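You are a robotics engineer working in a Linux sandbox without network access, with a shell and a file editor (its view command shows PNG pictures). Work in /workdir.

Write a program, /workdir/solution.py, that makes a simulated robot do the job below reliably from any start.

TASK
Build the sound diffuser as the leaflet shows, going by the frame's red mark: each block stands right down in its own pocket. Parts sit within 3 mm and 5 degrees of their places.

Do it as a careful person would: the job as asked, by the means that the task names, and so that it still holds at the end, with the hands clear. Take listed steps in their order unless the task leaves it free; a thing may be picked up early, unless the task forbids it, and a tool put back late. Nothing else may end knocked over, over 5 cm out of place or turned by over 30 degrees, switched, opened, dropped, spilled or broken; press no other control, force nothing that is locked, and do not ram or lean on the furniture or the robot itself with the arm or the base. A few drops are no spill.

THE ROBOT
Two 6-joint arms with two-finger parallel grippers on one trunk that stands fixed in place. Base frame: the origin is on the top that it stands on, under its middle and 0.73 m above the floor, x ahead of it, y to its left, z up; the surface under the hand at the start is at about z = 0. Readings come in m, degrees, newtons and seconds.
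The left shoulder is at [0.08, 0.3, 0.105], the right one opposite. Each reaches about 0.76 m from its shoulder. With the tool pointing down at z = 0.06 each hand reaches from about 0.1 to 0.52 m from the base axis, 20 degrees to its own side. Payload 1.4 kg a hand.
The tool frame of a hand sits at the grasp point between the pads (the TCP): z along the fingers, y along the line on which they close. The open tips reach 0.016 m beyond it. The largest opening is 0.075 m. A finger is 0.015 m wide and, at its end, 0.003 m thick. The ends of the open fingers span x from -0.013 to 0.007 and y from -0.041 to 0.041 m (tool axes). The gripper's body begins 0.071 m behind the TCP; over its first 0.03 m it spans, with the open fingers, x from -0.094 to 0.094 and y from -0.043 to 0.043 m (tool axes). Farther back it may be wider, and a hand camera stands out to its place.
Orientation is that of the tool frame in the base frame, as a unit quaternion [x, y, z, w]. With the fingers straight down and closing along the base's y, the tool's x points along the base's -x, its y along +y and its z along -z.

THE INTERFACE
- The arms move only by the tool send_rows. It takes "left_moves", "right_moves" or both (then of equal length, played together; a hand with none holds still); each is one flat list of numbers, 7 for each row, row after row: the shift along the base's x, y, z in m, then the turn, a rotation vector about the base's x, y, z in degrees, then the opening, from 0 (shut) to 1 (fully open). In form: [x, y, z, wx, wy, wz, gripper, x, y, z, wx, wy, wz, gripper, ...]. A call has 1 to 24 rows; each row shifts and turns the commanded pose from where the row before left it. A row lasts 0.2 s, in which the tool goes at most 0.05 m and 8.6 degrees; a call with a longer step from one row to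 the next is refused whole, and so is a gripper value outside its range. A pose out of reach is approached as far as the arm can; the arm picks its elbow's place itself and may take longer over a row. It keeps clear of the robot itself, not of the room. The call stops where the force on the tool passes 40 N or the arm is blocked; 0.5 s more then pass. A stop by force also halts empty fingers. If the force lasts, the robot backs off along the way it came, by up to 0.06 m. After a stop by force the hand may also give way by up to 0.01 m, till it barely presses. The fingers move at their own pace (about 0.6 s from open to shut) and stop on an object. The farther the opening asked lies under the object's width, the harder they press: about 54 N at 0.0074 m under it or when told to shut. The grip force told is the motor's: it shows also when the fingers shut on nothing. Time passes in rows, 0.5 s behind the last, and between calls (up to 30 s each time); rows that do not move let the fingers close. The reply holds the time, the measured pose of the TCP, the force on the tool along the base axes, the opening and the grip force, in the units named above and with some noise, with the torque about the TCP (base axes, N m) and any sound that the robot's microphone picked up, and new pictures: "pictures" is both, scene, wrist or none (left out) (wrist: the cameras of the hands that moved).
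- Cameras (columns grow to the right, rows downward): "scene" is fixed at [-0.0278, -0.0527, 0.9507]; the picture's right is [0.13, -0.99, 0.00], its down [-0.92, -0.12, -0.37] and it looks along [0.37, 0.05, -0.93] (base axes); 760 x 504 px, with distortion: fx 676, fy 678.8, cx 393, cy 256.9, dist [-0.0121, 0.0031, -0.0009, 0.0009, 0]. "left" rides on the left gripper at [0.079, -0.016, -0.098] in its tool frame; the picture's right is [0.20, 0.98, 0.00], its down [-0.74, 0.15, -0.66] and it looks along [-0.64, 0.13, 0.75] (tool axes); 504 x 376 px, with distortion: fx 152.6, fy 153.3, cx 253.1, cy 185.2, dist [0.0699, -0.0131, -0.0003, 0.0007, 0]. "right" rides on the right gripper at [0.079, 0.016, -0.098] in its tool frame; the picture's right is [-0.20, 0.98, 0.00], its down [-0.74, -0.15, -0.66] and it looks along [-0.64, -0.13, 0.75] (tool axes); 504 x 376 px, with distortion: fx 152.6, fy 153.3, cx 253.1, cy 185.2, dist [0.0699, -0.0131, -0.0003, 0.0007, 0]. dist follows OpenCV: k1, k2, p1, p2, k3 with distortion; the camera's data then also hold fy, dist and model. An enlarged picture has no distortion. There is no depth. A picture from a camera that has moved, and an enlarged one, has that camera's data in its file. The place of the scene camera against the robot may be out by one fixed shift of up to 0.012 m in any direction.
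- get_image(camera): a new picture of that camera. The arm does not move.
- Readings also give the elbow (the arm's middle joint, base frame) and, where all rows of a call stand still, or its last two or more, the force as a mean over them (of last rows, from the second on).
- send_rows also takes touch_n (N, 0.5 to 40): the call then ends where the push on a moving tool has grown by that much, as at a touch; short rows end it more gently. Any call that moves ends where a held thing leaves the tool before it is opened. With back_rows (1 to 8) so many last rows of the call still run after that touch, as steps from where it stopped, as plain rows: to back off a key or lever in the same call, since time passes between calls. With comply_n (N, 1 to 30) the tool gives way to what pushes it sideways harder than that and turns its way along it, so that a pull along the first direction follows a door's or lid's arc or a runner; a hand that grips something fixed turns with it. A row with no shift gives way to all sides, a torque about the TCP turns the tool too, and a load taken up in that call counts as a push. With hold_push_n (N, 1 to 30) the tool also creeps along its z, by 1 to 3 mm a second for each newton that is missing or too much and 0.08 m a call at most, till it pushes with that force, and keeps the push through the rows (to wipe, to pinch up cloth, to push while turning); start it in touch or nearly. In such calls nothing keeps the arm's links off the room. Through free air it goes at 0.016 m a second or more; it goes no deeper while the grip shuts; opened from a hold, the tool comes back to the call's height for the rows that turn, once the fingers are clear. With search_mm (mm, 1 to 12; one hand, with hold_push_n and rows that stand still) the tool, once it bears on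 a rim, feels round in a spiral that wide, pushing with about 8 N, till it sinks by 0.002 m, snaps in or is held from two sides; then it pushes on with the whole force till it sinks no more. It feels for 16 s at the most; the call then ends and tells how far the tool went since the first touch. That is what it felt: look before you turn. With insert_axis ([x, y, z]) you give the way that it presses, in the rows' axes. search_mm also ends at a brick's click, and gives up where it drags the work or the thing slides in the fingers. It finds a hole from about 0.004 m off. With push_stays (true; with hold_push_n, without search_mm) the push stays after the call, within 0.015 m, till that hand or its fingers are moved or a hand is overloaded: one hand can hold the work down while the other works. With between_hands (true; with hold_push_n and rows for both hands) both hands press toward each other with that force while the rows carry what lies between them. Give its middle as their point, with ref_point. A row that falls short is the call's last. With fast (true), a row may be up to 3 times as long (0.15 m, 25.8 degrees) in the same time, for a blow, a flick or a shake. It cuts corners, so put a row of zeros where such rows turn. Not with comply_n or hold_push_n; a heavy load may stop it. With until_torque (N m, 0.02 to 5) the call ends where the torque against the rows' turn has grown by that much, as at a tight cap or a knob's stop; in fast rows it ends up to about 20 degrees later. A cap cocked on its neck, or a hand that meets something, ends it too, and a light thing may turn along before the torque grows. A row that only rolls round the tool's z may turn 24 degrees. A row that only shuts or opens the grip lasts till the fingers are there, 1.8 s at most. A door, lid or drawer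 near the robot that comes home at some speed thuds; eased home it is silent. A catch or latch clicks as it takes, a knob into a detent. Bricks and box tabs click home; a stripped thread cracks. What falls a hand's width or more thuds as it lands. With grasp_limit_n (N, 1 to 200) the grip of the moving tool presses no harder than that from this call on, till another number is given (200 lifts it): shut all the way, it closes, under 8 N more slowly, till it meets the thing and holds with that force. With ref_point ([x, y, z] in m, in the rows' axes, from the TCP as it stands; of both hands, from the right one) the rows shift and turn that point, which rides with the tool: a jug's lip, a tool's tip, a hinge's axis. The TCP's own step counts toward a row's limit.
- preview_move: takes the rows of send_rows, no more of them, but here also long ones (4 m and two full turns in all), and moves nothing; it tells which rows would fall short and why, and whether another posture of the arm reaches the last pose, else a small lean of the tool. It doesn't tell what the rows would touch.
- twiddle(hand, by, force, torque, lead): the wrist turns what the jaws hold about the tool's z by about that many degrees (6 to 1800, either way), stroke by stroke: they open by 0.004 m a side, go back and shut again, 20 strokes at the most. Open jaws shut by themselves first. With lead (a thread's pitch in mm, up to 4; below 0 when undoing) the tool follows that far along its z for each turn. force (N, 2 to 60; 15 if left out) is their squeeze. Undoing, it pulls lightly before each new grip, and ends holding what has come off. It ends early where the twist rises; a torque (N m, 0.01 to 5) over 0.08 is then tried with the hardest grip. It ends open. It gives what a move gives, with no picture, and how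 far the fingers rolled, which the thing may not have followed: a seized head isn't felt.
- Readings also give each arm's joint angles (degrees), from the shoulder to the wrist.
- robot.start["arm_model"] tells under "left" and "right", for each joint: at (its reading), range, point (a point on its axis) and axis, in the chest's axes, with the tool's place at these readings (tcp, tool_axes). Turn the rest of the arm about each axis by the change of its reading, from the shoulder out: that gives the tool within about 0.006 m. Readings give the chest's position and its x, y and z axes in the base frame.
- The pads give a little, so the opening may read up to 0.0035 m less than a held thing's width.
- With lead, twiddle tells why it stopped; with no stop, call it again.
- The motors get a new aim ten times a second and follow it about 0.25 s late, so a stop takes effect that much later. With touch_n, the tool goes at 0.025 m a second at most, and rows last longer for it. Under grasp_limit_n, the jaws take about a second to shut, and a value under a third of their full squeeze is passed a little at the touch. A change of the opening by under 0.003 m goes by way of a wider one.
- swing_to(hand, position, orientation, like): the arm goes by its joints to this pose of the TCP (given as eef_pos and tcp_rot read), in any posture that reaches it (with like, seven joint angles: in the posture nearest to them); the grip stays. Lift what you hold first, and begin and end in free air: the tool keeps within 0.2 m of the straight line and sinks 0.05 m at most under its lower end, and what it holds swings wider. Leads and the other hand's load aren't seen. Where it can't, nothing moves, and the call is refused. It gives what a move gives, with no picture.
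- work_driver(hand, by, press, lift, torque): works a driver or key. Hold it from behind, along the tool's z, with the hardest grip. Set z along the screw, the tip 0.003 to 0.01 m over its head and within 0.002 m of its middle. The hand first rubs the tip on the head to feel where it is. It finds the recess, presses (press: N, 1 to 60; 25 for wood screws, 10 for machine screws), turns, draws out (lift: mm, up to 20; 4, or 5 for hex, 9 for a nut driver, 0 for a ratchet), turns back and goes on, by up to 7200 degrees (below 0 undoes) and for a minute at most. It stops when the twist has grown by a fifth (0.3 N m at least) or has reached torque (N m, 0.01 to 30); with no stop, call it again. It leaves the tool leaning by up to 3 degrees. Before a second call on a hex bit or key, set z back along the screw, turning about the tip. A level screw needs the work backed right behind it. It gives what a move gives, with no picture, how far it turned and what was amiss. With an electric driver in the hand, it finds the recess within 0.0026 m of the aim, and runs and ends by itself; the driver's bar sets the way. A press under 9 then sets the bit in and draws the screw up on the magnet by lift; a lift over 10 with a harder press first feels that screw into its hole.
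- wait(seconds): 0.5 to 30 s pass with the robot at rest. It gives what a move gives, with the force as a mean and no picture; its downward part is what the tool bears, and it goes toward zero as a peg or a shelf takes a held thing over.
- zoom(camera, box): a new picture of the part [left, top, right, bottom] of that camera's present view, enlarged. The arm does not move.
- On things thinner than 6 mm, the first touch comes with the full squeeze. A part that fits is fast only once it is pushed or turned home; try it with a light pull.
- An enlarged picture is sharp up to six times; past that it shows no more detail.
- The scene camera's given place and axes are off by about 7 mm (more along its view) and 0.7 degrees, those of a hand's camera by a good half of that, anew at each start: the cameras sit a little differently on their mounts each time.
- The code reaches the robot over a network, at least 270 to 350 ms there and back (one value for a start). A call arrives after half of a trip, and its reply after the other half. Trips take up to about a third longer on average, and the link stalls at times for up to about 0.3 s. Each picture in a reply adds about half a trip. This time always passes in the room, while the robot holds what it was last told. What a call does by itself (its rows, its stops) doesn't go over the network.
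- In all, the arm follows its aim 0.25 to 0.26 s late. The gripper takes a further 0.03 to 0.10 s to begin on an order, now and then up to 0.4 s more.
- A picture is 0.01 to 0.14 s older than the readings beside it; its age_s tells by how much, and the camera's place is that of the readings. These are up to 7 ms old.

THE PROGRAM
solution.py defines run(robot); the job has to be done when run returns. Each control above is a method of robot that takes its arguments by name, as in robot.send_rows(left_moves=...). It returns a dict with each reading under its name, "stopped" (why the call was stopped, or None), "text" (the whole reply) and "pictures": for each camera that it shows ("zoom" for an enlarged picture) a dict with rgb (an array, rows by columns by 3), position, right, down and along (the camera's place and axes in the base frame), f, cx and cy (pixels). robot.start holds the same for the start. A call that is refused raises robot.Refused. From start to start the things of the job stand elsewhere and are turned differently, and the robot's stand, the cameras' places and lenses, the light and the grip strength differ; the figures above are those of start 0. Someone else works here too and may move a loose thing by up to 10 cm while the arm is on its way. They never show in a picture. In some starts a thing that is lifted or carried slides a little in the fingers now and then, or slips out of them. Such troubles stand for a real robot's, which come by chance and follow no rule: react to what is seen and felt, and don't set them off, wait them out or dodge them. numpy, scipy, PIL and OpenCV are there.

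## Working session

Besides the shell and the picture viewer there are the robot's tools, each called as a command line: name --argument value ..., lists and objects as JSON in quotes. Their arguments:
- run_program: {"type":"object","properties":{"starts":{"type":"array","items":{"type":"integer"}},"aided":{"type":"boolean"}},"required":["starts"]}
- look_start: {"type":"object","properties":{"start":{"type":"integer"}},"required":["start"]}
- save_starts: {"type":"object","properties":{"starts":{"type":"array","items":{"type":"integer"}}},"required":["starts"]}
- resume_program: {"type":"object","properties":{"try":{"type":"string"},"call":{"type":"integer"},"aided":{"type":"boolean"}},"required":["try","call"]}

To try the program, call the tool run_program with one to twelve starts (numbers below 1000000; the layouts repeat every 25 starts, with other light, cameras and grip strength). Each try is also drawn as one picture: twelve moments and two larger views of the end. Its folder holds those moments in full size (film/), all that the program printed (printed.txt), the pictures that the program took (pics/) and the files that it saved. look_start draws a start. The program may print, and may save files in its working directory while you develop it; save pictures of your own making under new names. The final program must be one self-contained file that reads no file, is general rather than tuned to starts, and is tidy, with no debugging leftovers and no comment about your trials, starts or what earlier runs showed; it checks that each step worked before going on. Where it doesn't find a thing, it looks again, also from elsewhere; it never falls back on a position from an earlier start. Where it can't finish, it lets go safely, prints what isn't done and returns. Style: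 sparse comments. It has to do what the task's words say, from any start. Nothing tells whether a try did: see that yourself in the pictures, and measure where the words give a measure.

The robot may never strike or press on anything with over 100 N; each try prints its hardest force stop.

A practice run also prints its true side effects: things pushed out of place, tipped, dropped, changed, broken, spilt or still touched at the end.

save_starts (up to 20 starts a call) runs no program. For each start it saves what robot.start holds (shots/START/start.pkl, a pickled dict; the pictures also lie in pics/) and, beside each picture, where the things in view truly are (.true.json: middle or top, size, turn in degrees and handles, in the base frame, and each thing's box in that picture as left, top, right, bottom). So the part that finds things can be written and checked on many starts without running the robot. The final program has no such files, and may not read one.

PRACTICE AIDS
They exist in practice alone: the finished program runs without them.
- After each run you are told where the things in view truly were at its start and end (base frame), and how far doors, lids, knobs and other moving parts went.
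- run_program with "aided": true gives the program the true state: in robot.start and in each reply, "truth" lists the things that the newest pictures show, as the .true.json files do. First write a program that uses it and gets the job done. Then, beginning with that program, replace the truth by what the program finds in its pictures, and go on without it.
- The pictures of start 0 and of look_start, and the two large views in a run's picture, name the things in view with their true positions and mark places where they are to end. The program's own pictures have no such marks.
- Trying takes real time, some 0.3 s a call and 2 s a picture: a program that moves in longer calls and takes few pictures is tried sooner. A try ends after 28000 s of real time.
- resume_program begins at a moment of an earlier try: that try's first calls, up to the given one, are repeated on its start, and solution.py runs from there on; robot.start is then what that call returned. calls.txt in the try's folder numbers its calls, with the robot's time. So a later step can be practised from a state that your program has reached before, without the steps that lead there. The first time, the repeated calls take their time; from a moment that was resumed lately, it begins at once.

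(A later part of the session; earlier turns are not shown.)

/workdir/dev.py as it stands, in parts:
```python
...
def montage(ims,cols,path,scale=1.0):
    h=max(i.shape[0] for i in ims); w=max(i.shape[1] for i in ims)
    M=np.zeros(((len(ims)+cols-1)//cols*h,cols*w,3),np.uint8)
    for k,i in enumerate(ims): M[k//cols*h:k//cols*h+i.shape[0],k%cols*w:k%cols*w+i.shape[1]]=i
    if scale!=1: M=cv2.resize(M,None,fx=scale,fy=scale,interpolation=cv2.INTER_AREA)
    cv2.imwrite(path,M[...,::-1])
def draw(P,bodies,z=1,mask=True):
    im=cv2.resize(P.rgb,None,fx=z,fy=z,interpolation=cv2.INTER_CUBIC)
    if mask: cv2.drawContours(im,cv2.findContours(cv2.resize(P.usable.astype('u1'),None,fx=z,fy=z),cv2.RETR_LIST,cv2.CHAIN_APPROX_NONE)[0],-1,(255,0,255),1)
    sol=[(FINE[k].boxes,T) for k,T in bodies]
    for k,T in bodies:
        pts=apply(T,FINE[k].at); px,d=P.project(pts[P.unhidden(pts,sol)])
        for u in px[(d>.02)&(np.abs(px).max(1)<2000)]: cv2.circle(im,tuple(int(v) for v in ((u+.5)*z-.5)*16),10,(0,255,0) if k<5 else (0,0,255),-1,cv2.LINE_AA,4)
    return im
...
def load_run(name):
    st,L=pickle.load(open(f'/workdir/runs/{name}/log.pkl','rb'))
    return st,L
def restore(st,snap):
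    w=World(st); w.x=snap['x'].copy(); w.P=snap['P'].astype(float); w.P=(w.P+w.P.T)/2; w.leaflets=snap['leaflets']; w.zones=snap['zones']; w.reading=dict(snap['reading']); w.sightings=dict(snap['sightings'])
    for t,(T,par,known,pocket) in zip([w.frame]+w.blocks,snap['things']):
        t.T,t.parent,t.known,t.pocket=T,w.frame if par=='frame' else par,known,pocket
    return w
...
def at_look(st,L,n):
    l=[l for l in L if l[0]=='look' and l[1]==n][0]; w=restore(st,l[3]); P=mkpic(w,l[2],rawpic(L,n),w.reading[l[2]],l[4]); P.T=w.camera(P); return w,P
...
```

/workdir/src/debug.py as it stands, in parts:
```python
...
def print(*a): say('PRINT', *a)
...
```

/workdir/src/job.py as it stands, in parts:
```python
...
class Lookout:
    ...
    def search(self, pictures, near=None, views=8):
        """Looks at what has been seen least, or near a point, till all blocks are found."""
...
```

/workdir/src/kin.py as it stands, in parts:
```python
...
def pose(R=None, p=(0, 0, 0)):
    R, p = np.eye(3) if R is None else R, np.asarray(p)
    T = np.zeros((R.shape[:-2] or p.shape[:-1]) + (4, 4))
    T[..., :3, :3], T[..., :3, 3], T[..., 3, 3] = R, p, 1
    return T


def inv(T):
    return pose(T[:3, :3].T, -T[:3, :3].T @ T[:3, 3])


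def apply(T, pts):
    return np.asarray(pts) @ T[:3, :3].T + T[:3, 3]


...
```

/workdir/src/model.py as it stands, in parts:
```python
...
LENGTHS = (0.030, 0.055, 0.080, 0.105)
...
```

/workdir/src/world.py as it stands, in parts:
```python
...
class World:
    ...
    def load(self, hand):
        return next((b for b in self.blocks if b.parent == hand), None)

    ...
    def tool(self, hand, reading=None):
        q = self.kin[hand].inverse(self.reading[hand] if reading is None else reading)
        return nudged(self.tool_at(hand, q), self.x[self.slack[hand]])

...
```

View /workdir/m.png

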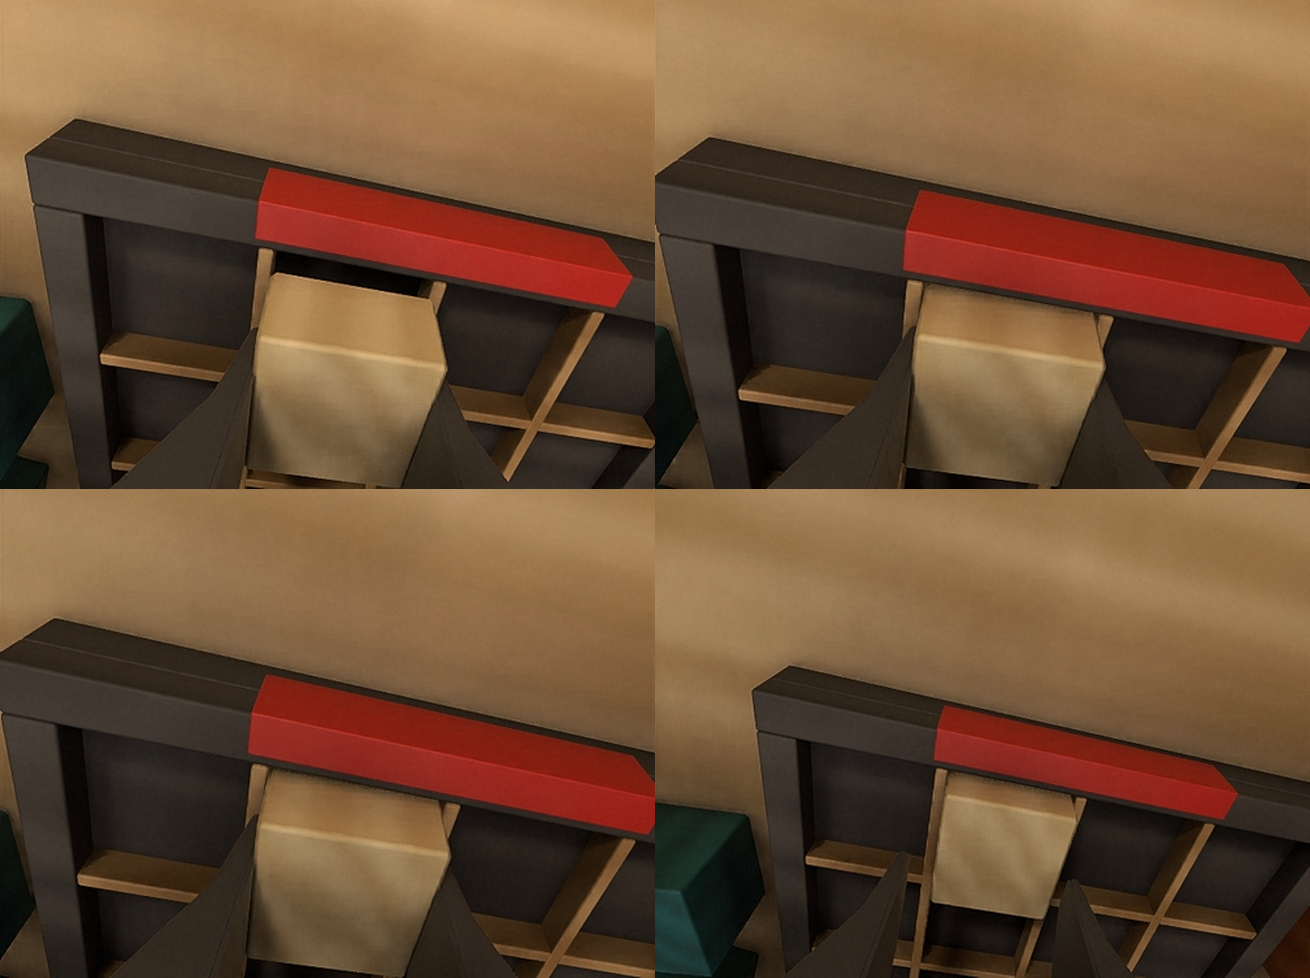

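```bash
cd /workdir && cat > t31.py <<'EOF'
exec(open('dev.py').read())
for s in (5,4,8,10):
    st,L=load_run(f'011_start{s}')
    calls={l[1]:l for l in L if l[0]=='call'}
    looks={l[1]:l for l in L if l[0]=='look'}
    for n,c in calls.items():
        if 'search_mm' in c[3] and n+1 in looks:
            w=restore(st,looks[n+1][3]); h=looks[n+1][2]; b=w.load(h)
            T=w.pose(b); tool=w.tool(h)
            tr=[t for t in calls[n+1][4]['truth'] if 'block' in t['name'] and np.linalg.norm(np.array(t['centre'])-T[:3,3])<.02]
            tips=apply(tool,[[0,.022,.016],[0,-.022,.016]])[:,2]
            went=[l for l in c[4]['text'].split('\n') if 'since' in l]
            print(s,n,h[0],b.kind,'t',round(c[4]['time']-calls[n-1][4]['time']),'foot est',round(1000*(T[2,3]-LENGTHS[b.kind]/2),1),'true',[(t['foot_top_z'][0],t['tilt']) for t in tr],'tips',np.round(tips*1000,1),'lean',round(math.degrees(math.acos(-tool[2,2]))),went and went[0][-28:], c[4]['stopped'])
EOF
python3 t31.py | cut -c1-220 | head -90
```

```text
Traceback (most recent call last):
  File "/workdir/t31.py", line 13, in <module>
    print(s,n,h[0],b.kind,'t',round(c[4]['time']-calls[n-1][4]['time']),'foot est',round(1000*(T[2,3]-LENGTHS[b.kind]/2),1),'true',[(t['foot_top_z'][0],t['tilt']) for t in tr],'tips',np.round(tips*1000,1),'lean',round(math.degrees(math.acos(-tool[2,2]))),went and went[0][-28:], c[4]['stopped'])
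                                                 ~~~~~~~~~~~~~^^^^^^^^
KeyError: 'time'
```

```bash
cd /workdir && sed -i "s/'t',round(c\[4\]\['time'\]-calls\[n-1\]\[4\]\['time'\]),/'t',round(c[4]['time']-[calls[m][4]['time'] for m in range(n-3,n) if 'time' in calls[m][4]][-1]),/" t31.py && python3 t31.py | cut -c1-220 | awk 'NR<=75'
```

```text
5 47 r 0 t 19 foot est 20.0 true [(0.022, 0)] tips [32.5 33. ] lean 1 ouch: [0.0, -0.0005, 0.0001] None
5 94 r 0 t 18 foot est 46.5 true [(0.047, 2)] tips [61.1 59.3] lean 2 h: [0.0007, -0.0007, 0.0003] None
5 108 r 0 t 18 foot est 46.6 true [(0.047, 2)] tips [61.2 59.2] lean 3 ch: [0.0006, 0.0001, 0.0001] None
5 122 r 0 t 19 foot est 46.8 true [(0.047, 2)] tips [61.5 59.4] lean 3 h: [0.0006, -0.0008, 0.0005] None
5 136 r 0 t 18 foot est 30.5 true [(0.032, 0)] tips [44.3 43.9] lean 1 ouch: [0.0003, -0.0004, 0.0] None
5 148 r 0 t 18 foot est 31.3 true [(0.032, 3)] tips [46.6 48.3] lean 2 : [-0.0004, -0.0008, 0.0008] None
5 160 r 0 t 18 foot est 31.8 true [(0.032, 3)] tips [46.8 49.1] lean 3 : [-0.0006, -0.0005, 0.0004] None
5 200 l 0 t 5 foot est 19.3 true [(0.019, 1)] tips [37.8 37.9] lean 22 h: [0.0027, 0.0015, -0.0126] stopped in row 2 (left hand): it sank and bears again, or is held from two sides; the commanded pose is now the measured
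5 318 l 0 t 5 foot est 18.8 true [(0.019, 1)] tips [38.9 38.3] lean 1  [-0.0007, -0.0011, -0.0118] stopped in row 2 (left hand): it sank and bears again, or is held from two sides; the commanded pose is now the measured 
5 343 l 0 t 18 foot est 47.5 true [(0.047, 2)] tips [61.5 60.2] lean 2 : [-0.0006, -0.0005, 0.0002] None
5 357 l 0 t 18 foot est 47.4 true [(0.047, 2)] tips [59.1 59.1] lean 11 : [-0.0006, -0.0006, 0.0002] None
5 371 l 0 t 18 foot est 46.5 true [(0.047, 2)] tips [58.9 58.4] lean 10  [-0.0005, -0.0006, -0.0008] None
5 401 l 0 t 18 foot est 47.9 true [(0.047, 3)] tips [62.7 60.6] lean 12 : [-0.0008, -0.0005, 0.0007] None
5 415 l 0 t 18 foot est 48.1 true [(0.047, 3)] tips [62.3 60.1] lean 12 : [-0.0001, -0.0007, 0.0007] None
5 429 l 0 t 18 foot est 47.8 true [(0.047, 3)] tips [61.9 59.5] lean 12 : [-0.0001, -0.0009, 0.0006] None
5 459 l 0 t 18 foot est 48.8 true [(0.047, 4)] tips [63.2 61. ] lean 20 h: [-0.0004, -0.0003, 0.001] None
5 473 l 0 t 18 foot est 43.9 true [(0.047, 3)] tips [62.  60.8] lean 20 h: [-0.0006, -0.001, 0.0005] None
5 487 l 0 t 18 foot est 47.9 true [(0.047, 3)] tips [62.3 61. ] lean 21 : [-0.0002, -0.0008, 0.0007] None
5 518 r 0 t 18 foot est 47.0 true [(0.047, 2)] tips [60.7 61.9] lean 2 h: [0.0004, -0.0002, 0.0003] None
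5 532 r 0 t 18 foot est 46.7 true [(0.048, 2)] tips [60.2 62.1] lean 3 : [-0.0001, -0.0004, 0.0004] None
5 546 r 0 t 18 foot est 47.0 true [(0.048, 2)] tips [60.3 61.9] lean 2 h: [0.0001, -0.0002, 0.0004] None
5 562 r 0 t 18 foot est 46.5 true [(0.048, 2)] tips [61.4 60.1] lean 2 uch: [-0.0002, -0.0005, 0.0] None
5 576 r 0 t 18 foot est 46.8 true [(0.047, 1)] tips [61.5 60.4] lean 1  [-0.0003, -0.0002, -0.0004] None
5 590 r 0 t 18 foot est 46.9 true [(0.047, 2)] tips [61.9 60.2] lean 2  [-0.0004, -0.0004, -0.0001] None
5 606 r 0 t 18 foot est 46.6 true [(0.047, 2)] tips [61.8 59.7] lean 3  [-0.0005, -0.0002, -0.0003] None
5 620 r 0 t 18 foot est 46.8 true [(0.047, 2)] tips [61.8 60.1] lean 2  [-0.0005, -0.0001, -0.0005] None
5 634 r 0 t 18 foot est 46.9 true [(0.048, 2)] tips [61.9 60.1] lean 2  [-0.0003, -0.0003, -0.0003] None
5 737 l 1 t 18 foot est 30.3 true [(0.018, 1)] tips [53.4 53.5] lean 11 uch: [-0.0001, -0.0005, 0.0] None
4 241 l 0 t 18 foot est 46.8 true [(0.047, 3)] tips [61. 63.] lean 12 ouch: [0.0, -0.0005, 0.0005] None
4 255 l 0 t 18 foot est 46.7 true [(0.047, 3)] tips [61.1 63. ] lean 12 : [-0.0006, -0.0005, 0.0005] None
4 269 l 0 t 18 foot est 47.0 true [(0.047, 3)] tips [61.2 63.2] lean 13 : [-0.0002, -0.0004, 0.0005] None
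4 292 l 0 t 18 foot est 48.1 true [(0.047, 3)] tips [63.3 60.4] lean 12 : [-0.0003, -0.0007, 0.0006] None
4 306 l 0 t 18 foot est 47.5 true [(0.047, 3)] tips [62.1 60.3] lean 14 : [-0.0006, -0.0003, 0.0005] None
4 320 l 0 t 18 foot est 47.6 true [(0.047, 3)] tips [62.1 60. ] lean 14 : [-0.0004, -0.0008, 0.0007] None
8 51 l 0 t 18 foot est 22.3 true [(0.022, 1)] tips [34.7 35.3] lean 1 h: [0.0006, -0.0001, 0.0002] None
8 202 r 0 t 18 foot est 46.2 true [(0.048, 1)] tips [62.8 63.6] lean 1 uch: [0.0, -0.0001, -0.0003] None
8 216 r 0 t 18 foot est 46.5 true [(0.047, 2)] tips [62.9 64.1] lean 2  [-0.0006, -0.0004, -0.0008] None
8 230 r 0 t 18 foot est 46.1 true [(0.047, 1)] tips [62.7 63.6] lean 1  [-0.0001, -0.0004, -0.0009] None
8 279 r 0 t 18 foot est 46.0 true [(0.047, 1)] tips [69.  67.8] lean 2 ouch: [0.0002, 0.0, -0.0007] None
8 293 r 0 t 18 foot est 45.9 true [(0.047, 1)] tips [68.8 67.6] lean 2 h: [0.0005, -0.0002, -0.001] None
8 307 r 0 t 18 foot est 45.9 true [(0.047, 2)] tips [69.1 67.5] lean 2 : [0.0008, -0.0003, -0.0005] None
8 422 r 0 t 18 foot est 46.8 true [(0.047, 3)] tips [68.9 66.7] lean 3 : [-0.0004, -0.0001, 0.0005] None
8 436 r 0 t 18 foot est 46.8 true [(0.047, 2)] tips [68.3 66.7] lean 2 h: [-0.0004, 0.0002, 0.0003] None
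8 450 r 0 t 18 foot est 46.6 true [(0.047, 2)] tips [68.4 66.6] lean 2 h: [-0.0003, 0.0001, 0.0002] None
8 557 l 0 t 18 foot est 47.4 true [(0.047, 2)] tips [60.3 58.8] lean 2 : [-0.0004, -0.0007, 0.0002] None
8 571 l 0 t 18 foot est 47.4 true [(0.047, 2)] tips [60.5 58.8] lean 2 : [-0.0009, -0.0005, 0.0003] None
8 585 l 0 t 18 foot est 47.2 true [(0.047, 1)] tips [60.2 58.9] lean 2 : [-0.0001, -0.0007, 0.0001] None
8 740 r 1 t 19 foot est 17.3 true [(0.018, 0)] tips [56.7 55.8] lean 10 st touch: [0.0002, 0.0, 0.0] None
10 90 l 0 t 18 foot est 46.3 true [(0.047, 2)] tips [62.1 63.6] lean 3 ouch: [0.0, -0.0004, 0.0003] None
10 104 l 0 t 18 foot est 46.1 true [(0.047, 2)] tips [62.  63.7] lean 3 h: [0.0002, -0.0001, 0.0002] None
10 118 l 0 t 18 foot est 45.9 true [(0.047, 2)] tips [62.1 63.3] lean 2 : [0.0003, -0.0004, -0.0001] None
10 293 r 0 t 18 foot est 28.0 true [(0.026, 9)] tips [49.6 48.7] lean 32 : [0.0005, -0.0001, -0.0039] None
10 541 l 1 t 19 foot est 17.0 true [(0.018, 2)] tips [49.6 50.2] lean 11 : [-0.0003, -0.0004, 0.0002] None
10 562 l 1 t 19 foot est 29.9 true [(0.029, 4)] tips [64.8 66.5] lean 14 uch: [0.0, -0.0001, -0.0009] None
10 622 l 1 t 5 foot est 18.8 true [(0.019, 1)] tips [54.7 54.6] lean 12  [-0.0015, -0.0003, -0.0109] stopped in row 2 (left hand): it sank and bears again, or is held from two sides; the commanded pose is now the measure
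10 659 l 1 t 18 foot est 27.5 true [(0.028, 2)] tips [61.8 63.1] lean 13 : [0.0002, -0.0034, -0.0037] None
10 691 l 1 t 20 foot est 16.9 true [(0.018, 2)] tips [53.  54.3] lean 2 h: [0.0006, -0.0003, 0.0002] None
10 853 r 2 t 19 foot est 16.7 true [(0.018, 1)] tips [78.8 78.8] lean 11 ouch: [-0.0001, 0.0003, 0.0] None
```

```bash
cd /workdir && for s in 5 4 8 10; do grep -B1 "'touch_n': 8" runs/011_start$s/log.txt | grep -v "^--" | python3 -c "
import sys,re
L=sys.stdin.read().strip().split('\n')
for a,b in zip(L[::2],L[1::2]):
    fa=re.search(r'foot (\[.*?\]) tilt (\[.*?\]) yaw (\S+)',a); fb=re.search(r'foot (\[.*?\]) tilt (\[.*?\]) yaw (\S+)',b)
    if fa and fb and eval(fb.group(1))[2]<16: print($s,b.split()[0],b.split()[2],fa.group(1),fa.group(3),'->',fb.group(1),fb.group(2),fb.group(3),re.search(r'F (\[.*?\])',b).group(1),'STOP' if 'stopped' in b else '')
"; done
```

```text
5 #45 r [0.14, 0.37, 15.46] 0.1 -> [-0.06, 1.43, 11.66] [0.0, -0.1] 0.3 [0.0, 0.0, -0.8] STOP
5 #134 r [-0.16, 0.12, 15.62] 0.2 -> [-0.66, -1.42, 12.62] [-0.2, 0.2] 0.0 [-0.5, -1.8, 0.0] STOP
5 #146 r [-0.55, 0.27, 16.51] 0.1 -> [-0.6, -1.69, 11.99] [-0.2, -0.0] 0.0 [0.5, -0.3, -0.3] STOP
5 #158 r [-0.0, 0.38, 15.36] -0.1 -> [-1.46, -2.12, 12.15] [-0.0, 0.2] -0.2 [0.5, 0.4, 3.0] STOP
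5 #198 l [0.11, -0.1, 15.96] -0.1 -> [-2.15, 1.24, 12.7] [0.2, -0.2] 0.1 [0.3, -0.1, 0.8] STOP
5 #233 l [-0.33, -0.05, 15.71] 0.0 -> [0.59, -0.88, -0.2] [-0.2, 0.3] 0.0 [1.1, -1.5, 1.0] 
5 #286 l [0.5, -0.32, 18.79] 0.1 -> [0.79, 0.81, -1.74] [-0.4, 0.1] 0.1 [-0.3, 0.2, 1.0] 
5 #316 l [0.29, 0.37, 14.81] 0.2 -> [-1.05, 1.42, 10.93] [-0.0, -0.1] 0.2 [-0.8, 0.3, -0.2] STOP
5 #660 r [-0.42, 0.04, 17.59] -0.3 -> [1.03, 2.03, -1.66] [-0.4, -0.4] 0.2 [1.0, 1.4, 1.4] 
5 #681 r [-0.47, -0.35, 15.86] 0.1 -> [1.49, 1.29, -1.8] [-0.3, -0.3] -0.1 [1.0, 0.6, 1.9] 
5 #701 r [-0.32, -0.52, 15.98] 0.0 -> [0.26, 2.65, -0.94] [-0.0, -0.6] -0.1 [0.2, 0.9, -0.1] 
5 #735 l [0.49, 0.19, 18.53] -0.0 -> [0.68, -0.56, -0.56] [-0.4, 0.2] -0.0 [0.7, -0.9, 0.2] 
4 #54 r [-0.24, -1.13, 14.37] -0.2 -> [1.04, 2.24, 0.58] [-0.5, -0.7] -0.2 [0.1, -0.4, 0.4] 
4 #72 r [0.23, 0.25, 17.21] 0.1 -> [0.34, 0.21, -2.6] [-0.1, -0.3] -0.2 [0.1, 1.0, 0.2] 
4 #118 l [-0.32, -0.04, 18.37] 0.3 -> [-1.26, -1.03, -2.59] [-0.2, 0.0] 0.3 [0.4, -2.7, 2.1] 
8 #49 l [1.08, -0.42, 15.4] 0.3 -> [-0.08, 0.8, 3.24] [-0.3, 0.5] 0.2 [2.1, -2.0, 2.5] 
8 #115 r [0.33, -0.14, 13.9] 0.0 -> [1.57, 1.15, 0.28] [-0.2, -0.5] -0.1 [0.8, -0.3, 0.0] 
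8 #152 l [0.22, 0.15, 15.39] 0.1 -> [-0.12, -2.13, 0.55] [-0.2, 0.4] 0.0 [0.0, -0.8, 0.2] 
8 #244 r [-0.48, -0.58, 15.2] -0.0 -> [0.65, 0.95, -0.68] [0.0, -0.2] 0.2 [1.0, 1.2, -0.2] 
8 #334 r [0.31, 0.52, 16.27] 0.2 -> [0.89, 0.74, -0.9] [-0.1, -0.0] 0.1 [1.8, 1.0, 0.1] 
8 #376 r [0.69, 0.33, 16.11] 0.0 -> [0.43, 0.72, 0.4] [-0.3, -0.3] 0.0 [-0.3, -0.5, 0.5] 
8 #464 r [0.32, 0.45, 15.25] -0.1 -> [0.35, 0.94, -0.48] [0.0, 0.1] 0.2 [0.7, 0.8, 0.5] 
8 #495 r [-0.16, 0.22, 14.43] 0.1 -> [1.42, 0.33, -1.28] [-0.5, 0.0] 0.3 [0.4, -1.2, -0.5] 
8 #609 l [0.2, -0.06, 19.67] -0.0 -> [0.87, -1.85, 0.12] [-0.7, 0.7] -0.2 [2.9, -2.2, 1.8] 
8 #650 r [0.14, 0.19, 15.78] 0.1 -> [0.92, -0.42, 0.08] [-0.5, 0.2] -0.1 [0.4, -0.6, -0.5] 
8 #691 r [-0.02, 0.03, 19.27] -0.3 -> [1.17, -0.27, -3.02] [-0.4, -0.2] -0.2 [0.0, 1.1, 0.4] 
8 #719 r [-0.12, 0.14, 14.36] 0.1 -> [0.96, -0.35, -1.31] [-0.3, -0.2] -0.0 [-0.2, 0.9, 0.7] 
8 #738 r [0.05, 0.05, 18.84] -0.0 -> [0.32, 2.09, 13.43] [-0.4, -0.6] 0.1 [-0.7, -1.6, -0.5] STOP
8 #766 r [0.06, 0.08, 17.92] -0.0 -> [1.01, 0.23, 1.4] [-0.4, -0.3] -0.2 [0.0, -0.9, 0.3] 
8 #795 r [-1.12, -0.38, 13.51] 0.1 -> [0.08, -0.07, -0.8] [-0.3, -0.2] -0.3 [0.2, 0.3, -0.4] 
8 #813 r [0.04, -0.53, 16.41] 0.0 -> [1.0, -0.05, 0.4] [-0.4, -0.0] -0.0 [-0.7, -0.9, -0.1] 
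8 #839 r [0.22, -0.49, 17.52] -0.1 -> [0.82, 0.02, -2.5] [-0.1, 0.1] -0.1 [-0.4, 0.0, -1.2] 
8 #876 r [0.03, -0.31, 13.76] -0.0 -> [1.57, -0.79, -0.99] [-0.8, -0.4] 0.1 [0.3, 0.4, 0.8] 
8 #901 r [0.37, 0.38, 17.35] -0.5 -> [0.77, 0.59, -0.57] [-0.3, -0.1] 0.2 [0.6, 1.1, 0.5] 
10 #56 l [-0.37, 0.38, 14.03] -0.0 -> [0.73, -0.84, -1.48] [-0.0, 0.3] -0.0 [1.8, -2.1, 1.3] 
10 #127 l [0.36, 0.15, 19.25] 0.2 -> [-0.9, -1.82, -0.76] [-0.6, 0.6] -0.0 [-0.8, 4.2, -1.2] 
10 #145 l [-0.27, 0.43, 17.85] -0.0 -> [0.94, 0.08, -2.8] [0.2, -0.2] -0.0 [-0.6, 0.2, 3.1] 
10 #171 l [-0.35, 0.12, 18.06] 0.2 -> [2.25, -0.37, 1.98] [-0.8, 0.3] -0.1 [1.1, 0.1, 0.6] 
10 #291 r [-0.07, -0.28, 15.88] 0.0 -> [-1.27, -1.18, 12.04] [0.2, 0.4] -0.0 [0.0, 0.6, -0.1] STOP
10 #303 r [0.16, 0.14, 16.27] -0.2 -> [3.03, -1.08, 1.44] [-0.4, 0.1] 0.1 [1.2, 3.3, 0.3] 
10 #368 l [0.04, -0.05, 17.64] 0.2 -> [-0.0, -1.1, -0.84] [-0.4, 0.4] -0.1 [-1.2, 2.4, -0.1] 
10 #418 l [0.07, 0.13, 17.06] -0.1 -> [1.6, -0.62, 0.71] [-0.5, 0.3] -0.0 [0.6, -0.5, -0.5] 
10 #460 r [0.23, 0.07, 18.47] 0.0 -> [-1.11, 1.14, -1.47] [0.4, 0.0] 0.1 [-2.4, -2.5, -0.5] 
10 #499 r [-0.07, -0.08, 17.85] -0.0 -> [0.29, 2.23, -2.17] [-0.2, -0.5] -0.1 [0.4, 1.3, -0.6] 
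10 #539 l [0.03, 0.24, 16.74] 0.1 -> [0.25, -0.37, 8.04] [-0.2, 0.0] -0.1 [0.2, -0.1, 0.5] STOP
10 #560 l [0.35, 0.47, 18.26] 0.2 -> [-1.49, 0.12, 13.78] [-0.4, 0.4] 0.1 [-0.9, 1.5, -0.4] STOP
10 #592 l [0.12, 0.38, 17.29] -0.1 -> [1.91, -0.04, -2.45] [-0.3, 0.3] 0.2 [-2.0, 1.6, -0.4] 
10 #620 l [-0.09, 0.49, 15.46] 0.1 -> [-0.28, 0.71, 13.1] [-0.2, 0.3] 0.3 [-0.4, 0.9, -1.2] STOP
10 #657 l [-0.17, 0.05, 17.74] 0.0 -> [-1.72, 0.99, 13.17] [-0.2, 0.2] -0.1 [-0.3, 1.6, -0.6] STOP
10 #689 l [-0.01, 0.4, 14.81] 0.1 -> [0.56, 0.86, 9.54] [0.0, 0.0] 0.1 [-3.7, 2.8, -2.4] STOP
10 #732 l [-0.25, -0.34, 18.64] 0.3 -> [-0.74, -0.53, -0.61] [0.0, 0.4] 0.0 [0.2, 0.7, 0.2] 
10 #762 l [0.35, -0.34, 16.07] -0.1 -> [-0.14, 0.33, -1.89] [-0.3, 0.1] -0.1 [-1.2, 0.2, 0.9] 
10 #832 r [-0.31, -0.3, 16.82] 0.2 -> [0.91, 0.22, 0.02] [-0.1, -0.2] 0.1 [-2.0, -1.4, -1.5] 
10 #851 r [0.34, 0.01, 16.08] 0.2 -> [0.02, 0.11, 11.2] [-0.4, -0.3] 0.3 [-0.5, -0.2, -1.0] STOP
10 #895 l [0.48, 0.3, 16.67] 0.1 -> [0.95, -0.26, -2.09] [-0.3, 0.4] -0.0 [1.4, -1.6, -0.2] 
10 #936 l [-0.23, 0.44, 16.97] 0.1 -> [1.18, -0.86, -2.41] [-0.4, 0.1] -0.1 [0.9, -0.9, 1.3] 
```

```bash
cd /workdir && awk '/^PICK left b15/{f=1} f{print; n++} n>75{exit}' runs/011_start4/log.txt | grep -v "see frame" | cut -c1-200
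```

```text
PICK left b15 [455.0, 80.0, 52.0] lean 10 q [-30.0, 40.0, 54.0, 72.0, 3.0, 10.0] cost 0.0 cpu 26
  #123 t255 l 10    tcp [466.0, 75.0, 162.0] miss [13.7, -7.2, 0.7] F [1.1, -0.5, -1.1] gap 0.0551 
  #124 look l f 391 drift [0.2, 0.6, 0.0]
      see b2 True 0.87 [-1.0, 35.9, -0.0] [0.0, -0.0, 5.5]
      see b3 True 0.55 [-0.0, -7.1, 0.0] [-0.0, -0.0, -2.3]
  #125 t258 l 4    tcp [442.0, 84.0, 132.0] miss [-7.9, 2.2, -0.1] F [5.6, -3.0, 2.1] gap 0.0551 
  #126 look l f 614 drift [0.3, 0.9, -0.5]
  #127 t260 l 3 {'touch_n': 12}   tcp [443.0, 85.0, 112.0] miss [-7.3, 2.6, -0.7] F [6.0, -3.2, 1.7] gap 0.0551 
  #128 t261 l 2 {'touch_n': 12}   tcp [450.0, 82.0, 102.0] miss [0.1, 0.4, 0.1] F [2.7, -0.4, 0.0] gap 0.0551 
  #129 t263 l 3    tcp [450.0, 83.0, 102.0] miss [0.2, 0.3, -0.1] F [2.0, -1.2, 1.9] gap 0.0414 
PLACE [130.0, -15.0, 52.0] q [-79.0, 9.0, 98.0, 59.0, 4.0, 13.0] cost 0.0
  #130 t268 l 23    tcp [132.0, -9.0, 125.0] miss [1.0, -0.1, -0.6] F [0.5, -1.4, 0.3] gap 0.0414 
  #131 look l f 350 drift [1.0, -0.0, 0.2]
      see b15 True 0.77 [-0.3, -0.6, 13.5] [8.5, 1.5, -0.5]
    =>  held [-0.4, -0.4, 36.7]
!! Trouble in place the block has slid in the fingers
PRINT extra long block: the block has slid in the fingers
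PLACE [130.0, -15.0, 52.0] q [-79.0, 0.0, 112.0, 45.0, 4.0, 13.0] cost 0.0
  #132 t270 l 4    tcp [128.0, -0.0, 111.0] miss [-1.0, 1.7, 0.0] F [0.6, -0.7, -1.4] gap 0.0414 
  #133 look l f 311 drift [0.8, 0.6, 0.2]
      see b15 True 0.64 [0.1, 0.8, 6.2] [-8.3, -1.9, 0.2]
      see b7 True 0.71 [-0.6, 3.9, 0.1] [-0.0, 0.0, 16.0]
    =>  held [-1.6, -0.0, 30.7]
!! Trouble in place the block has slid in the fingers
PRINT extra long block: the block has slid in the fingers
PLACE [130.0, -15.0, 52.0] q [-80.0, 11.0, 100.0, 67.0, 12.0, 102.0] cost 0.0
  #134 t275 l 15    tcp [138.0, -16.0, 106.0] miss [-1.2, -0.5, 0.7] F [0.4, 1.5, -0.8] gap 0.0414 
  #135 look l f 319 drift [1.2, -1.1, 0.4]
      see b15 None 0.44 [0.0, -0.0, 0.0] [-0.0, 0.0, -0.0]
      see b15 True 0.52 [-28.2, -0.4, 25.4] [-2.5, -29.4, 0.0]
    =>  held [-34.0, 0.0, 10.9]
!! Trouble in place the block has slid in the fingers
PRINT extra long block: the block has slid in the fingers
PLACE [130.0, -15.0, 52.0] q [-62.0, -5.0, 132.0, 27.0, 36.0, 53.0] cost 0.0
  #136 t279 l 12    tcp [156.0, -8.0, 95.0] miss [8.4, -21.3, 33.9] F [1.0, 2.9, 9.9] gap 0.0414 
  #137 look l f 234 drift [1.5, 0.9, -0.4]
      see b15 False 0.22 [-0.0, 0.0, 0.0] [0.0, 0.0, -0.0]
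      see b15 True 0.56 [-2.0, -11.0, -51.4] [2.0, 2.4, 3.6]
      see b7 True 0.76 [-2.8, 1.1, 0.4] [-0.0, -0.1, -2.9]
      see b12 True 0.74 [-8.0, -0.6, 0.3] [-0.0, 0.1, 1.9]
    =>  held [-5.0, 0.9, 54.4]
!! Trouble in place the block has slid in the fingers
PRINT extra long block: the block has slid in the fingers
PLACE [130.0, -15.0, 52.0] q [-71.0, -23.0, 136.0, 25.0, 17.0, 20.0] cost 0.0
  #138 t282 l 8    tcp [128.0, 29.0, 99.0] miss [-5.8, 3.3, -16.9] F [0.9, -1.5, 3.1] gap 0.0414 
  #139 look l f 348 drift [1.0, 0.9, -0.3]
      see b15 True 0.57 [-0.6, -3.6, -2.9] [-5.6, -0.6, 1.3]
    =>  held [-5.9, 0.8, 58.8]
!! Trouble in place the block has slid in the fingers
PRINT extra long block: the block has slid in the fingers
PLACE [130.0, -15.0, 52.0] q [-71.0, -18.0, 129.0, 33.0, 16.0, 22.0] cost 0.0
  #140 t285 l 5    tcp [127.0, 44.0, 105.0] miss [-7.7, 18.7, -18.8] F [0.0, 0.4, -1.3] gap 0.0414 
  #141 look l f 437 drift [1.1, 0.8, -0.1]
      see b15 True 0.65 [1.0, 5.9, 8.2] [-8.3, 1.3, -0.2]
    =>  held [-4.6, 0.9, 48.5]
!! Trouble in place the block has slid in the fingers
PRINT extra long block: the block has slid in the fingers
PLACE [130.0, -15.0, 52.0] q [-75.0, -9.0, 120.0, 40.0, 11.0, 20.0] cost 0.0
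  #142 t288 l 6    tcp [130.0, 12.0, 119.0] miss [-0.4, -0.4, 0.5] F [-0.2, 0.3, -0.5] gap 0.0414 
  #143 look l f 313 drift [0.9, 0.6, 0.3]
      see b15 True 0.71 [1.1, 8.3, 6.5] [-4.7, 0.8, 0.2]
      see b10 True 0.57 [0.2, 0.3, -0.3] [0.1, 0.0, 0.1]
    =>  held [0.0, 1.3, 38.9]
!! Trouble in place the block has slid in the fingers
PRINT extra long block: the block has slid in the fingers
PLACE [130.0, -15.0, 53.0] q [-77.0, -2.0, 114.0, 43.0, 8.0, 19.0] cost 0.0
  #144 t290 l 3    tcp [129.0, -0.0, 114.0] miss [-1.2, -1.5, 0.4] F [0.8, 1.2, -2.1] gap 0.0414 
```

```bash
cd /workdir && cat > t30.py <<'EOF'
exec(open('dev.py').read())
st,L=load_run('011_start4')
calls={l[1]:l for l in L if l[0]=='call'}
ims=[]
for n in (126,131,133,135,137,143):
    w,P=at_look(st,L,n); b=w.blocks[15]
    tr=[t for t in calls[n][4]['truth'] if 'extra' in t['name'] and np.linalg.norm(np.array(t['centre'])-w.pose(b)[:3,3])<.06]
    print(n,w.pose(b)[:3,3],w.pose(b)[:3,2],[(t['centre'],t['tilt']) for t in tr], apply(inv(w.tool('left')),tr[0]['centre']) if tr else None)
    ims.append(draw(P,[(3,w.pose(b))],1,False))
montage(ims,3,'m.png')
EOF
python3 t30.py
```

```text
126 [0.455 0.078 0.052] [ 0. -0.  1.] [([0.458, 0.08, 0.053], 0)] [-0.005  0.006  0.081]
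131 [ 0.132 -0.015  0.076] [ 0.005 -0.007  1.   ] [([0.136, -0.012, 0.074], 1)] [0.006 0.004 0.051]
133 [ 0.13  -0.012  0.077] [-0.006  0.001  1.   ] [([0.136, -0.01, 0.061], 9)] [0.007 0.005 0.051]
135 [ 0.129 -0.016  0.078] [ 0.013 -0.004  1.   ] [([0.135, -0.013, 0.057], 0)] [ 0.008 -0.003  0.05 ]
137 [ 0.139 -0.034  0.111] [-0.043  0.132  0.99 ] [([0.148, -0.032, 0.056], 32)] [0.009 0.003 0.046]
143 [ 0.131 -0.014  0.077] [-0.005 -0.     1.   ] [([0.134, -0.002, 0.072], 14)] [0.009 0.003 0.048]
```

View /workdir/m.png

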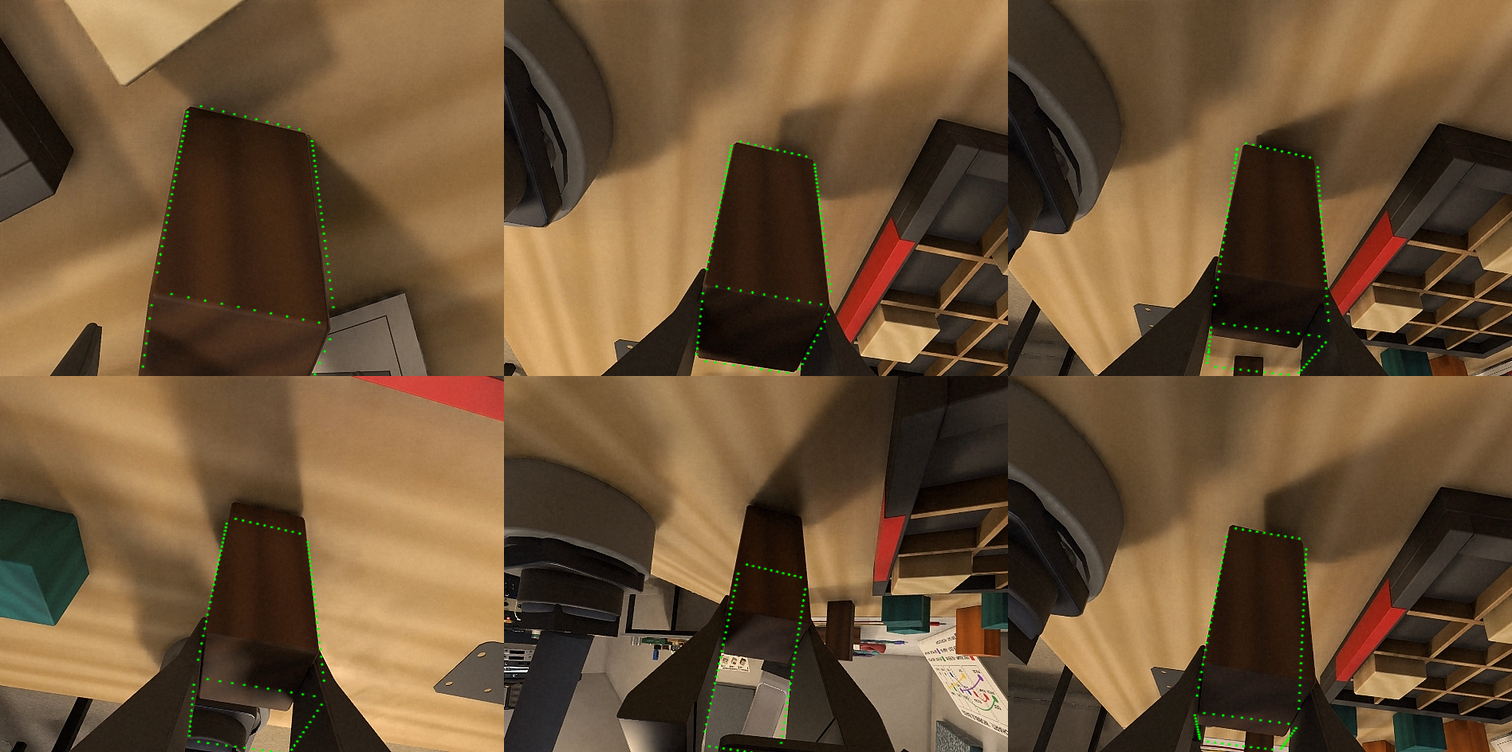

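```bash
cd /workdir && grep -h -o "stopped in row [0-9]* ([a-z]* hand): [a-z ,]\{0,50\}" runs/011_start*/log.txt | sed 's/row [0-9]* ([a-z]* hand)//' | sort | uniq -c; for s in 5 4 8 10; do echo == $s; grep -B6 "FORGET" runs/011_start$s/log.txt | grep -v "see frame" | grep -B3 -A2 "see b[0-9]* \(False\|None\)" | cut -c1-170 | head -40; done
```

```text
      3 stopped in : it sank and bears again, or is held from two sides
    138 stopped in : the force on the tool changed by as much as was as
      4 stopped in : the force on the tool passed its limit at 
      3 stopped in : the held thing left the tool
== 5
== 4
  #218 t425 l 7    tcp [137.0, -26.0, 129.0] miss [0.7, -1.3, -0.7] F [0.1, -0.4, -0.6] gap 0.0496 
  #219 look l f 263 drift [0.6, 1.3, -0.6]
      see b6 True 0.87 [2.9, -0.4, -0.0] [-0.0, -0.0, 7.3]
      see b15 False 0.19 [0.0, 0.0, 0.0] [-0.0, 0.0, 0.0]
FORGET b15 [130.0, -15.0, 52.0]
== 8
PICK right b7 [374.0, -212.0, 27.0] lean 10 q [18.0, 13.0, 106.0, 55.0, -6.0, -59.0] cost 0.0 cpu 275
  #630 t1482 r 14    tcp [371.0, -218.0, 116.0] miss [-1.7, 0.3, 3.9] F [1.1, 0.2, 0.6] gap 0.0552 
  #631 look r f 336 drift [0.1, 0.8, 0.3]
      see b3 False 0.08 [-0.0, -0.0, 0.0] [0.0, -0.0, -0.0]
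FORGET b3 [367.0, -250.0, 21.0]
--
== 10
  #234 t633 r 14    tcp [370.0, 44.0, 126.0] miss [-1.0, -2.4, 3.6] F [2.1, 3.4, 1.1] gap 0.0552 
  #235 look r f 364 drift [-0.4, 0.5, -1.2]
      see b3 True 0.73 [-12.5, 6.4, -0.7] [-0.0, -0.1, 0.9]
      see b0 False 0.15 [-0.0, 0.0, 0.0] [-0.0, -0.0, 0.0]
FORGET b0 [432.0, -57.0, 21.0]
--
```

```bash
cd /workdir && awk '/^PICK left b2 \[457/{f=1} f{print; n++} n>9{exit}' runs/011_start5/log.txt | cut -c1-200;  grep -n "left the\|leaves\|slipped\|thud\|sound" runs/011_start*/log.txt | cut -c1-250 | head; python3 - <<'EOF'
exec(open('/workdir/dev.py').read())
import collections
C=collections.Counter()
for s in (5,4,8,10):
    st,L=load_run(f'011_start{s}')
    for l in L:
        if l[0]=='call':
            for t in l[4]['text'].split('\n'):
                if not t.startswith(('left_','right_','time','chest','left joints','right joints','the left tool went','the right tool went')): C[(s,''.join(c for c in t if not c.isdigit())[:140])]+=1
for k,v in C.most_common(40): print(v,k)
EOF
```

```text
PICK left b2 [457.0, 289.0, 14.0] lean 10 q [-1.0, 28.0, 91.0, 52.0, 2.0, 15.0] cost 1.5 cpu 63
  #171 t446 r 21    tcp [291.0, -372.0, 274.0] miss [0.5, 2.4, 3.0] F [0.2, -0.8, 0.7] gap 0.049 
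  #172 t449 l 10    tcp [451.0, 293.0, 93.0] miss [0.0, 2.3, 2.2] F [-0.7, 0.3, 1.0] gap 0.055 
  #173 look l f 315 drift [-0.2, 0.4, -0.0]
      see frame None 0.86 [0.0, -0.0, -0.0] [0.0, -0.0, 0.0]
  #174 t452 l 4    tcp [452.0, 291.0, 61.0] miss [0.8, 0.2, 0.5] F [-1.4, 0.3, 0.0] gap 0.055 
  #175 look l f 521 drift [-0.1, -0.4, -0.1]
      see frame None 0.86 [0.0, -0.0, -0.0] [0.0, -0.0, 0.0]
FORGET b2 [457.0, 289.0, 14.0]
!! Trouble in pick a block is not where it was
runs/011_start5/log.txt:1676:  #714 t1570 l 23  stopped in row 13 (left hand): the held thing left the tool; the commanded pose is now the time: 1570.0
runs/011_start5/log.txt:1688:!! Trouble in travel stopped in row 13 (left hand): the held thing left the tool; the commanded pose is now the measured one
runs/011_start5/log.txt:1689:PRINT medium block: stopped in row 13 (left hand): the held thing left the tool; the commanded pose is now the measured one
673 (10, 'head pan, tilt: [., .]')
321 (10, '. times; it has an f, cx and cy of its own')
301 (8, '. times; it has an f, cx and cy of its own')
242 (5, '. times; it has an f, cx and cy of its own')
150 (4, 'stops so far: , the hardest at  N')
105 (4, '. times; it has an f, cx and cy of its own')
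56 (8, "stopped in row  (right hand): the force on the tool changed by as much as was asked; the commanded pose now lies on the row's line, as far a")
35 (4, "stopped in row  (left hand): the force on the tool changed by as much as was asked; the commanded pose now lies on the row's line, as far al")
25 (4, "left hand out of reach, approached as far as the arm can: row  (row : the arm would meet the robot's body; short by . m and . degrees)")
17 (5, "stopped in row  (right hand): the force on the tool changed by as much as was asked; the commanded pose now lies on the row's line, as far a")
13 (5, "stopped in row  (left hand): the force on the tool changed by as much as was asked; the commanded pose now lies on the row's line, as far al")
12 (10, "stopped in row  (left hand): the force on the tool changed by as much as was asked; the commanded pose now lies on the row's line, as far al")
5 (10, 'taken')
3 (8, "stopped in row  (left hand): the force on the tool changed by as much as was asked; the commanded pose now lies on the row's line, as far al")
3 (10, "left hand out of reach, approached as far as the arm can: row  (row : the arm would meet the robot's body; short by . m and . degrees)")
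2 (5, 'taken')
2 (5, 'stopped in row  (left hand): it sank and bears again, or is held from two sides; the commanded pose is now the measured one')
2 (4, 'stopped in row  (left hand): the force on the tool passed its limit at  N (the readings are from after the stop); the commanded pose is now ')
2 (8, 'taken')
2 (8, "right hand out of reach, approached as far as the arm can: row  (row : the arm would meet the robot's body; short by . m and . degrees)")
2 (10, "stopped in row  (right hand): the force on the tool changed by as much as was asked; the commanded pose now lies on the row's line, as far a")
1 (5, 'heard: thud')
1 (5, 'stopped in row  (left hand): the held thing left the tool; the commanded pose is now the measured one')
1 (4, 'taken')
1 (8, "right hand would fall short: row ,  (row : the arm would meet the robot's body; short by . m and . degrees; another posture of the arm reach")
1 (8, "right hand out of reach, approached as far as the arm can: row  (row : the arm can't take that pose from this posture; short by . m and . de")
1 (8, "right hand would fall short: row  (row : the arm would meet the robot's body; short by . m and . degrees; no clear posture reaches the last ")
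1 (10, 'every row is in reach')
1 (10, 'stopped in row  (left hand): it sank and bears again, or is held from two sides; the commanded pose is now the measured one')
```

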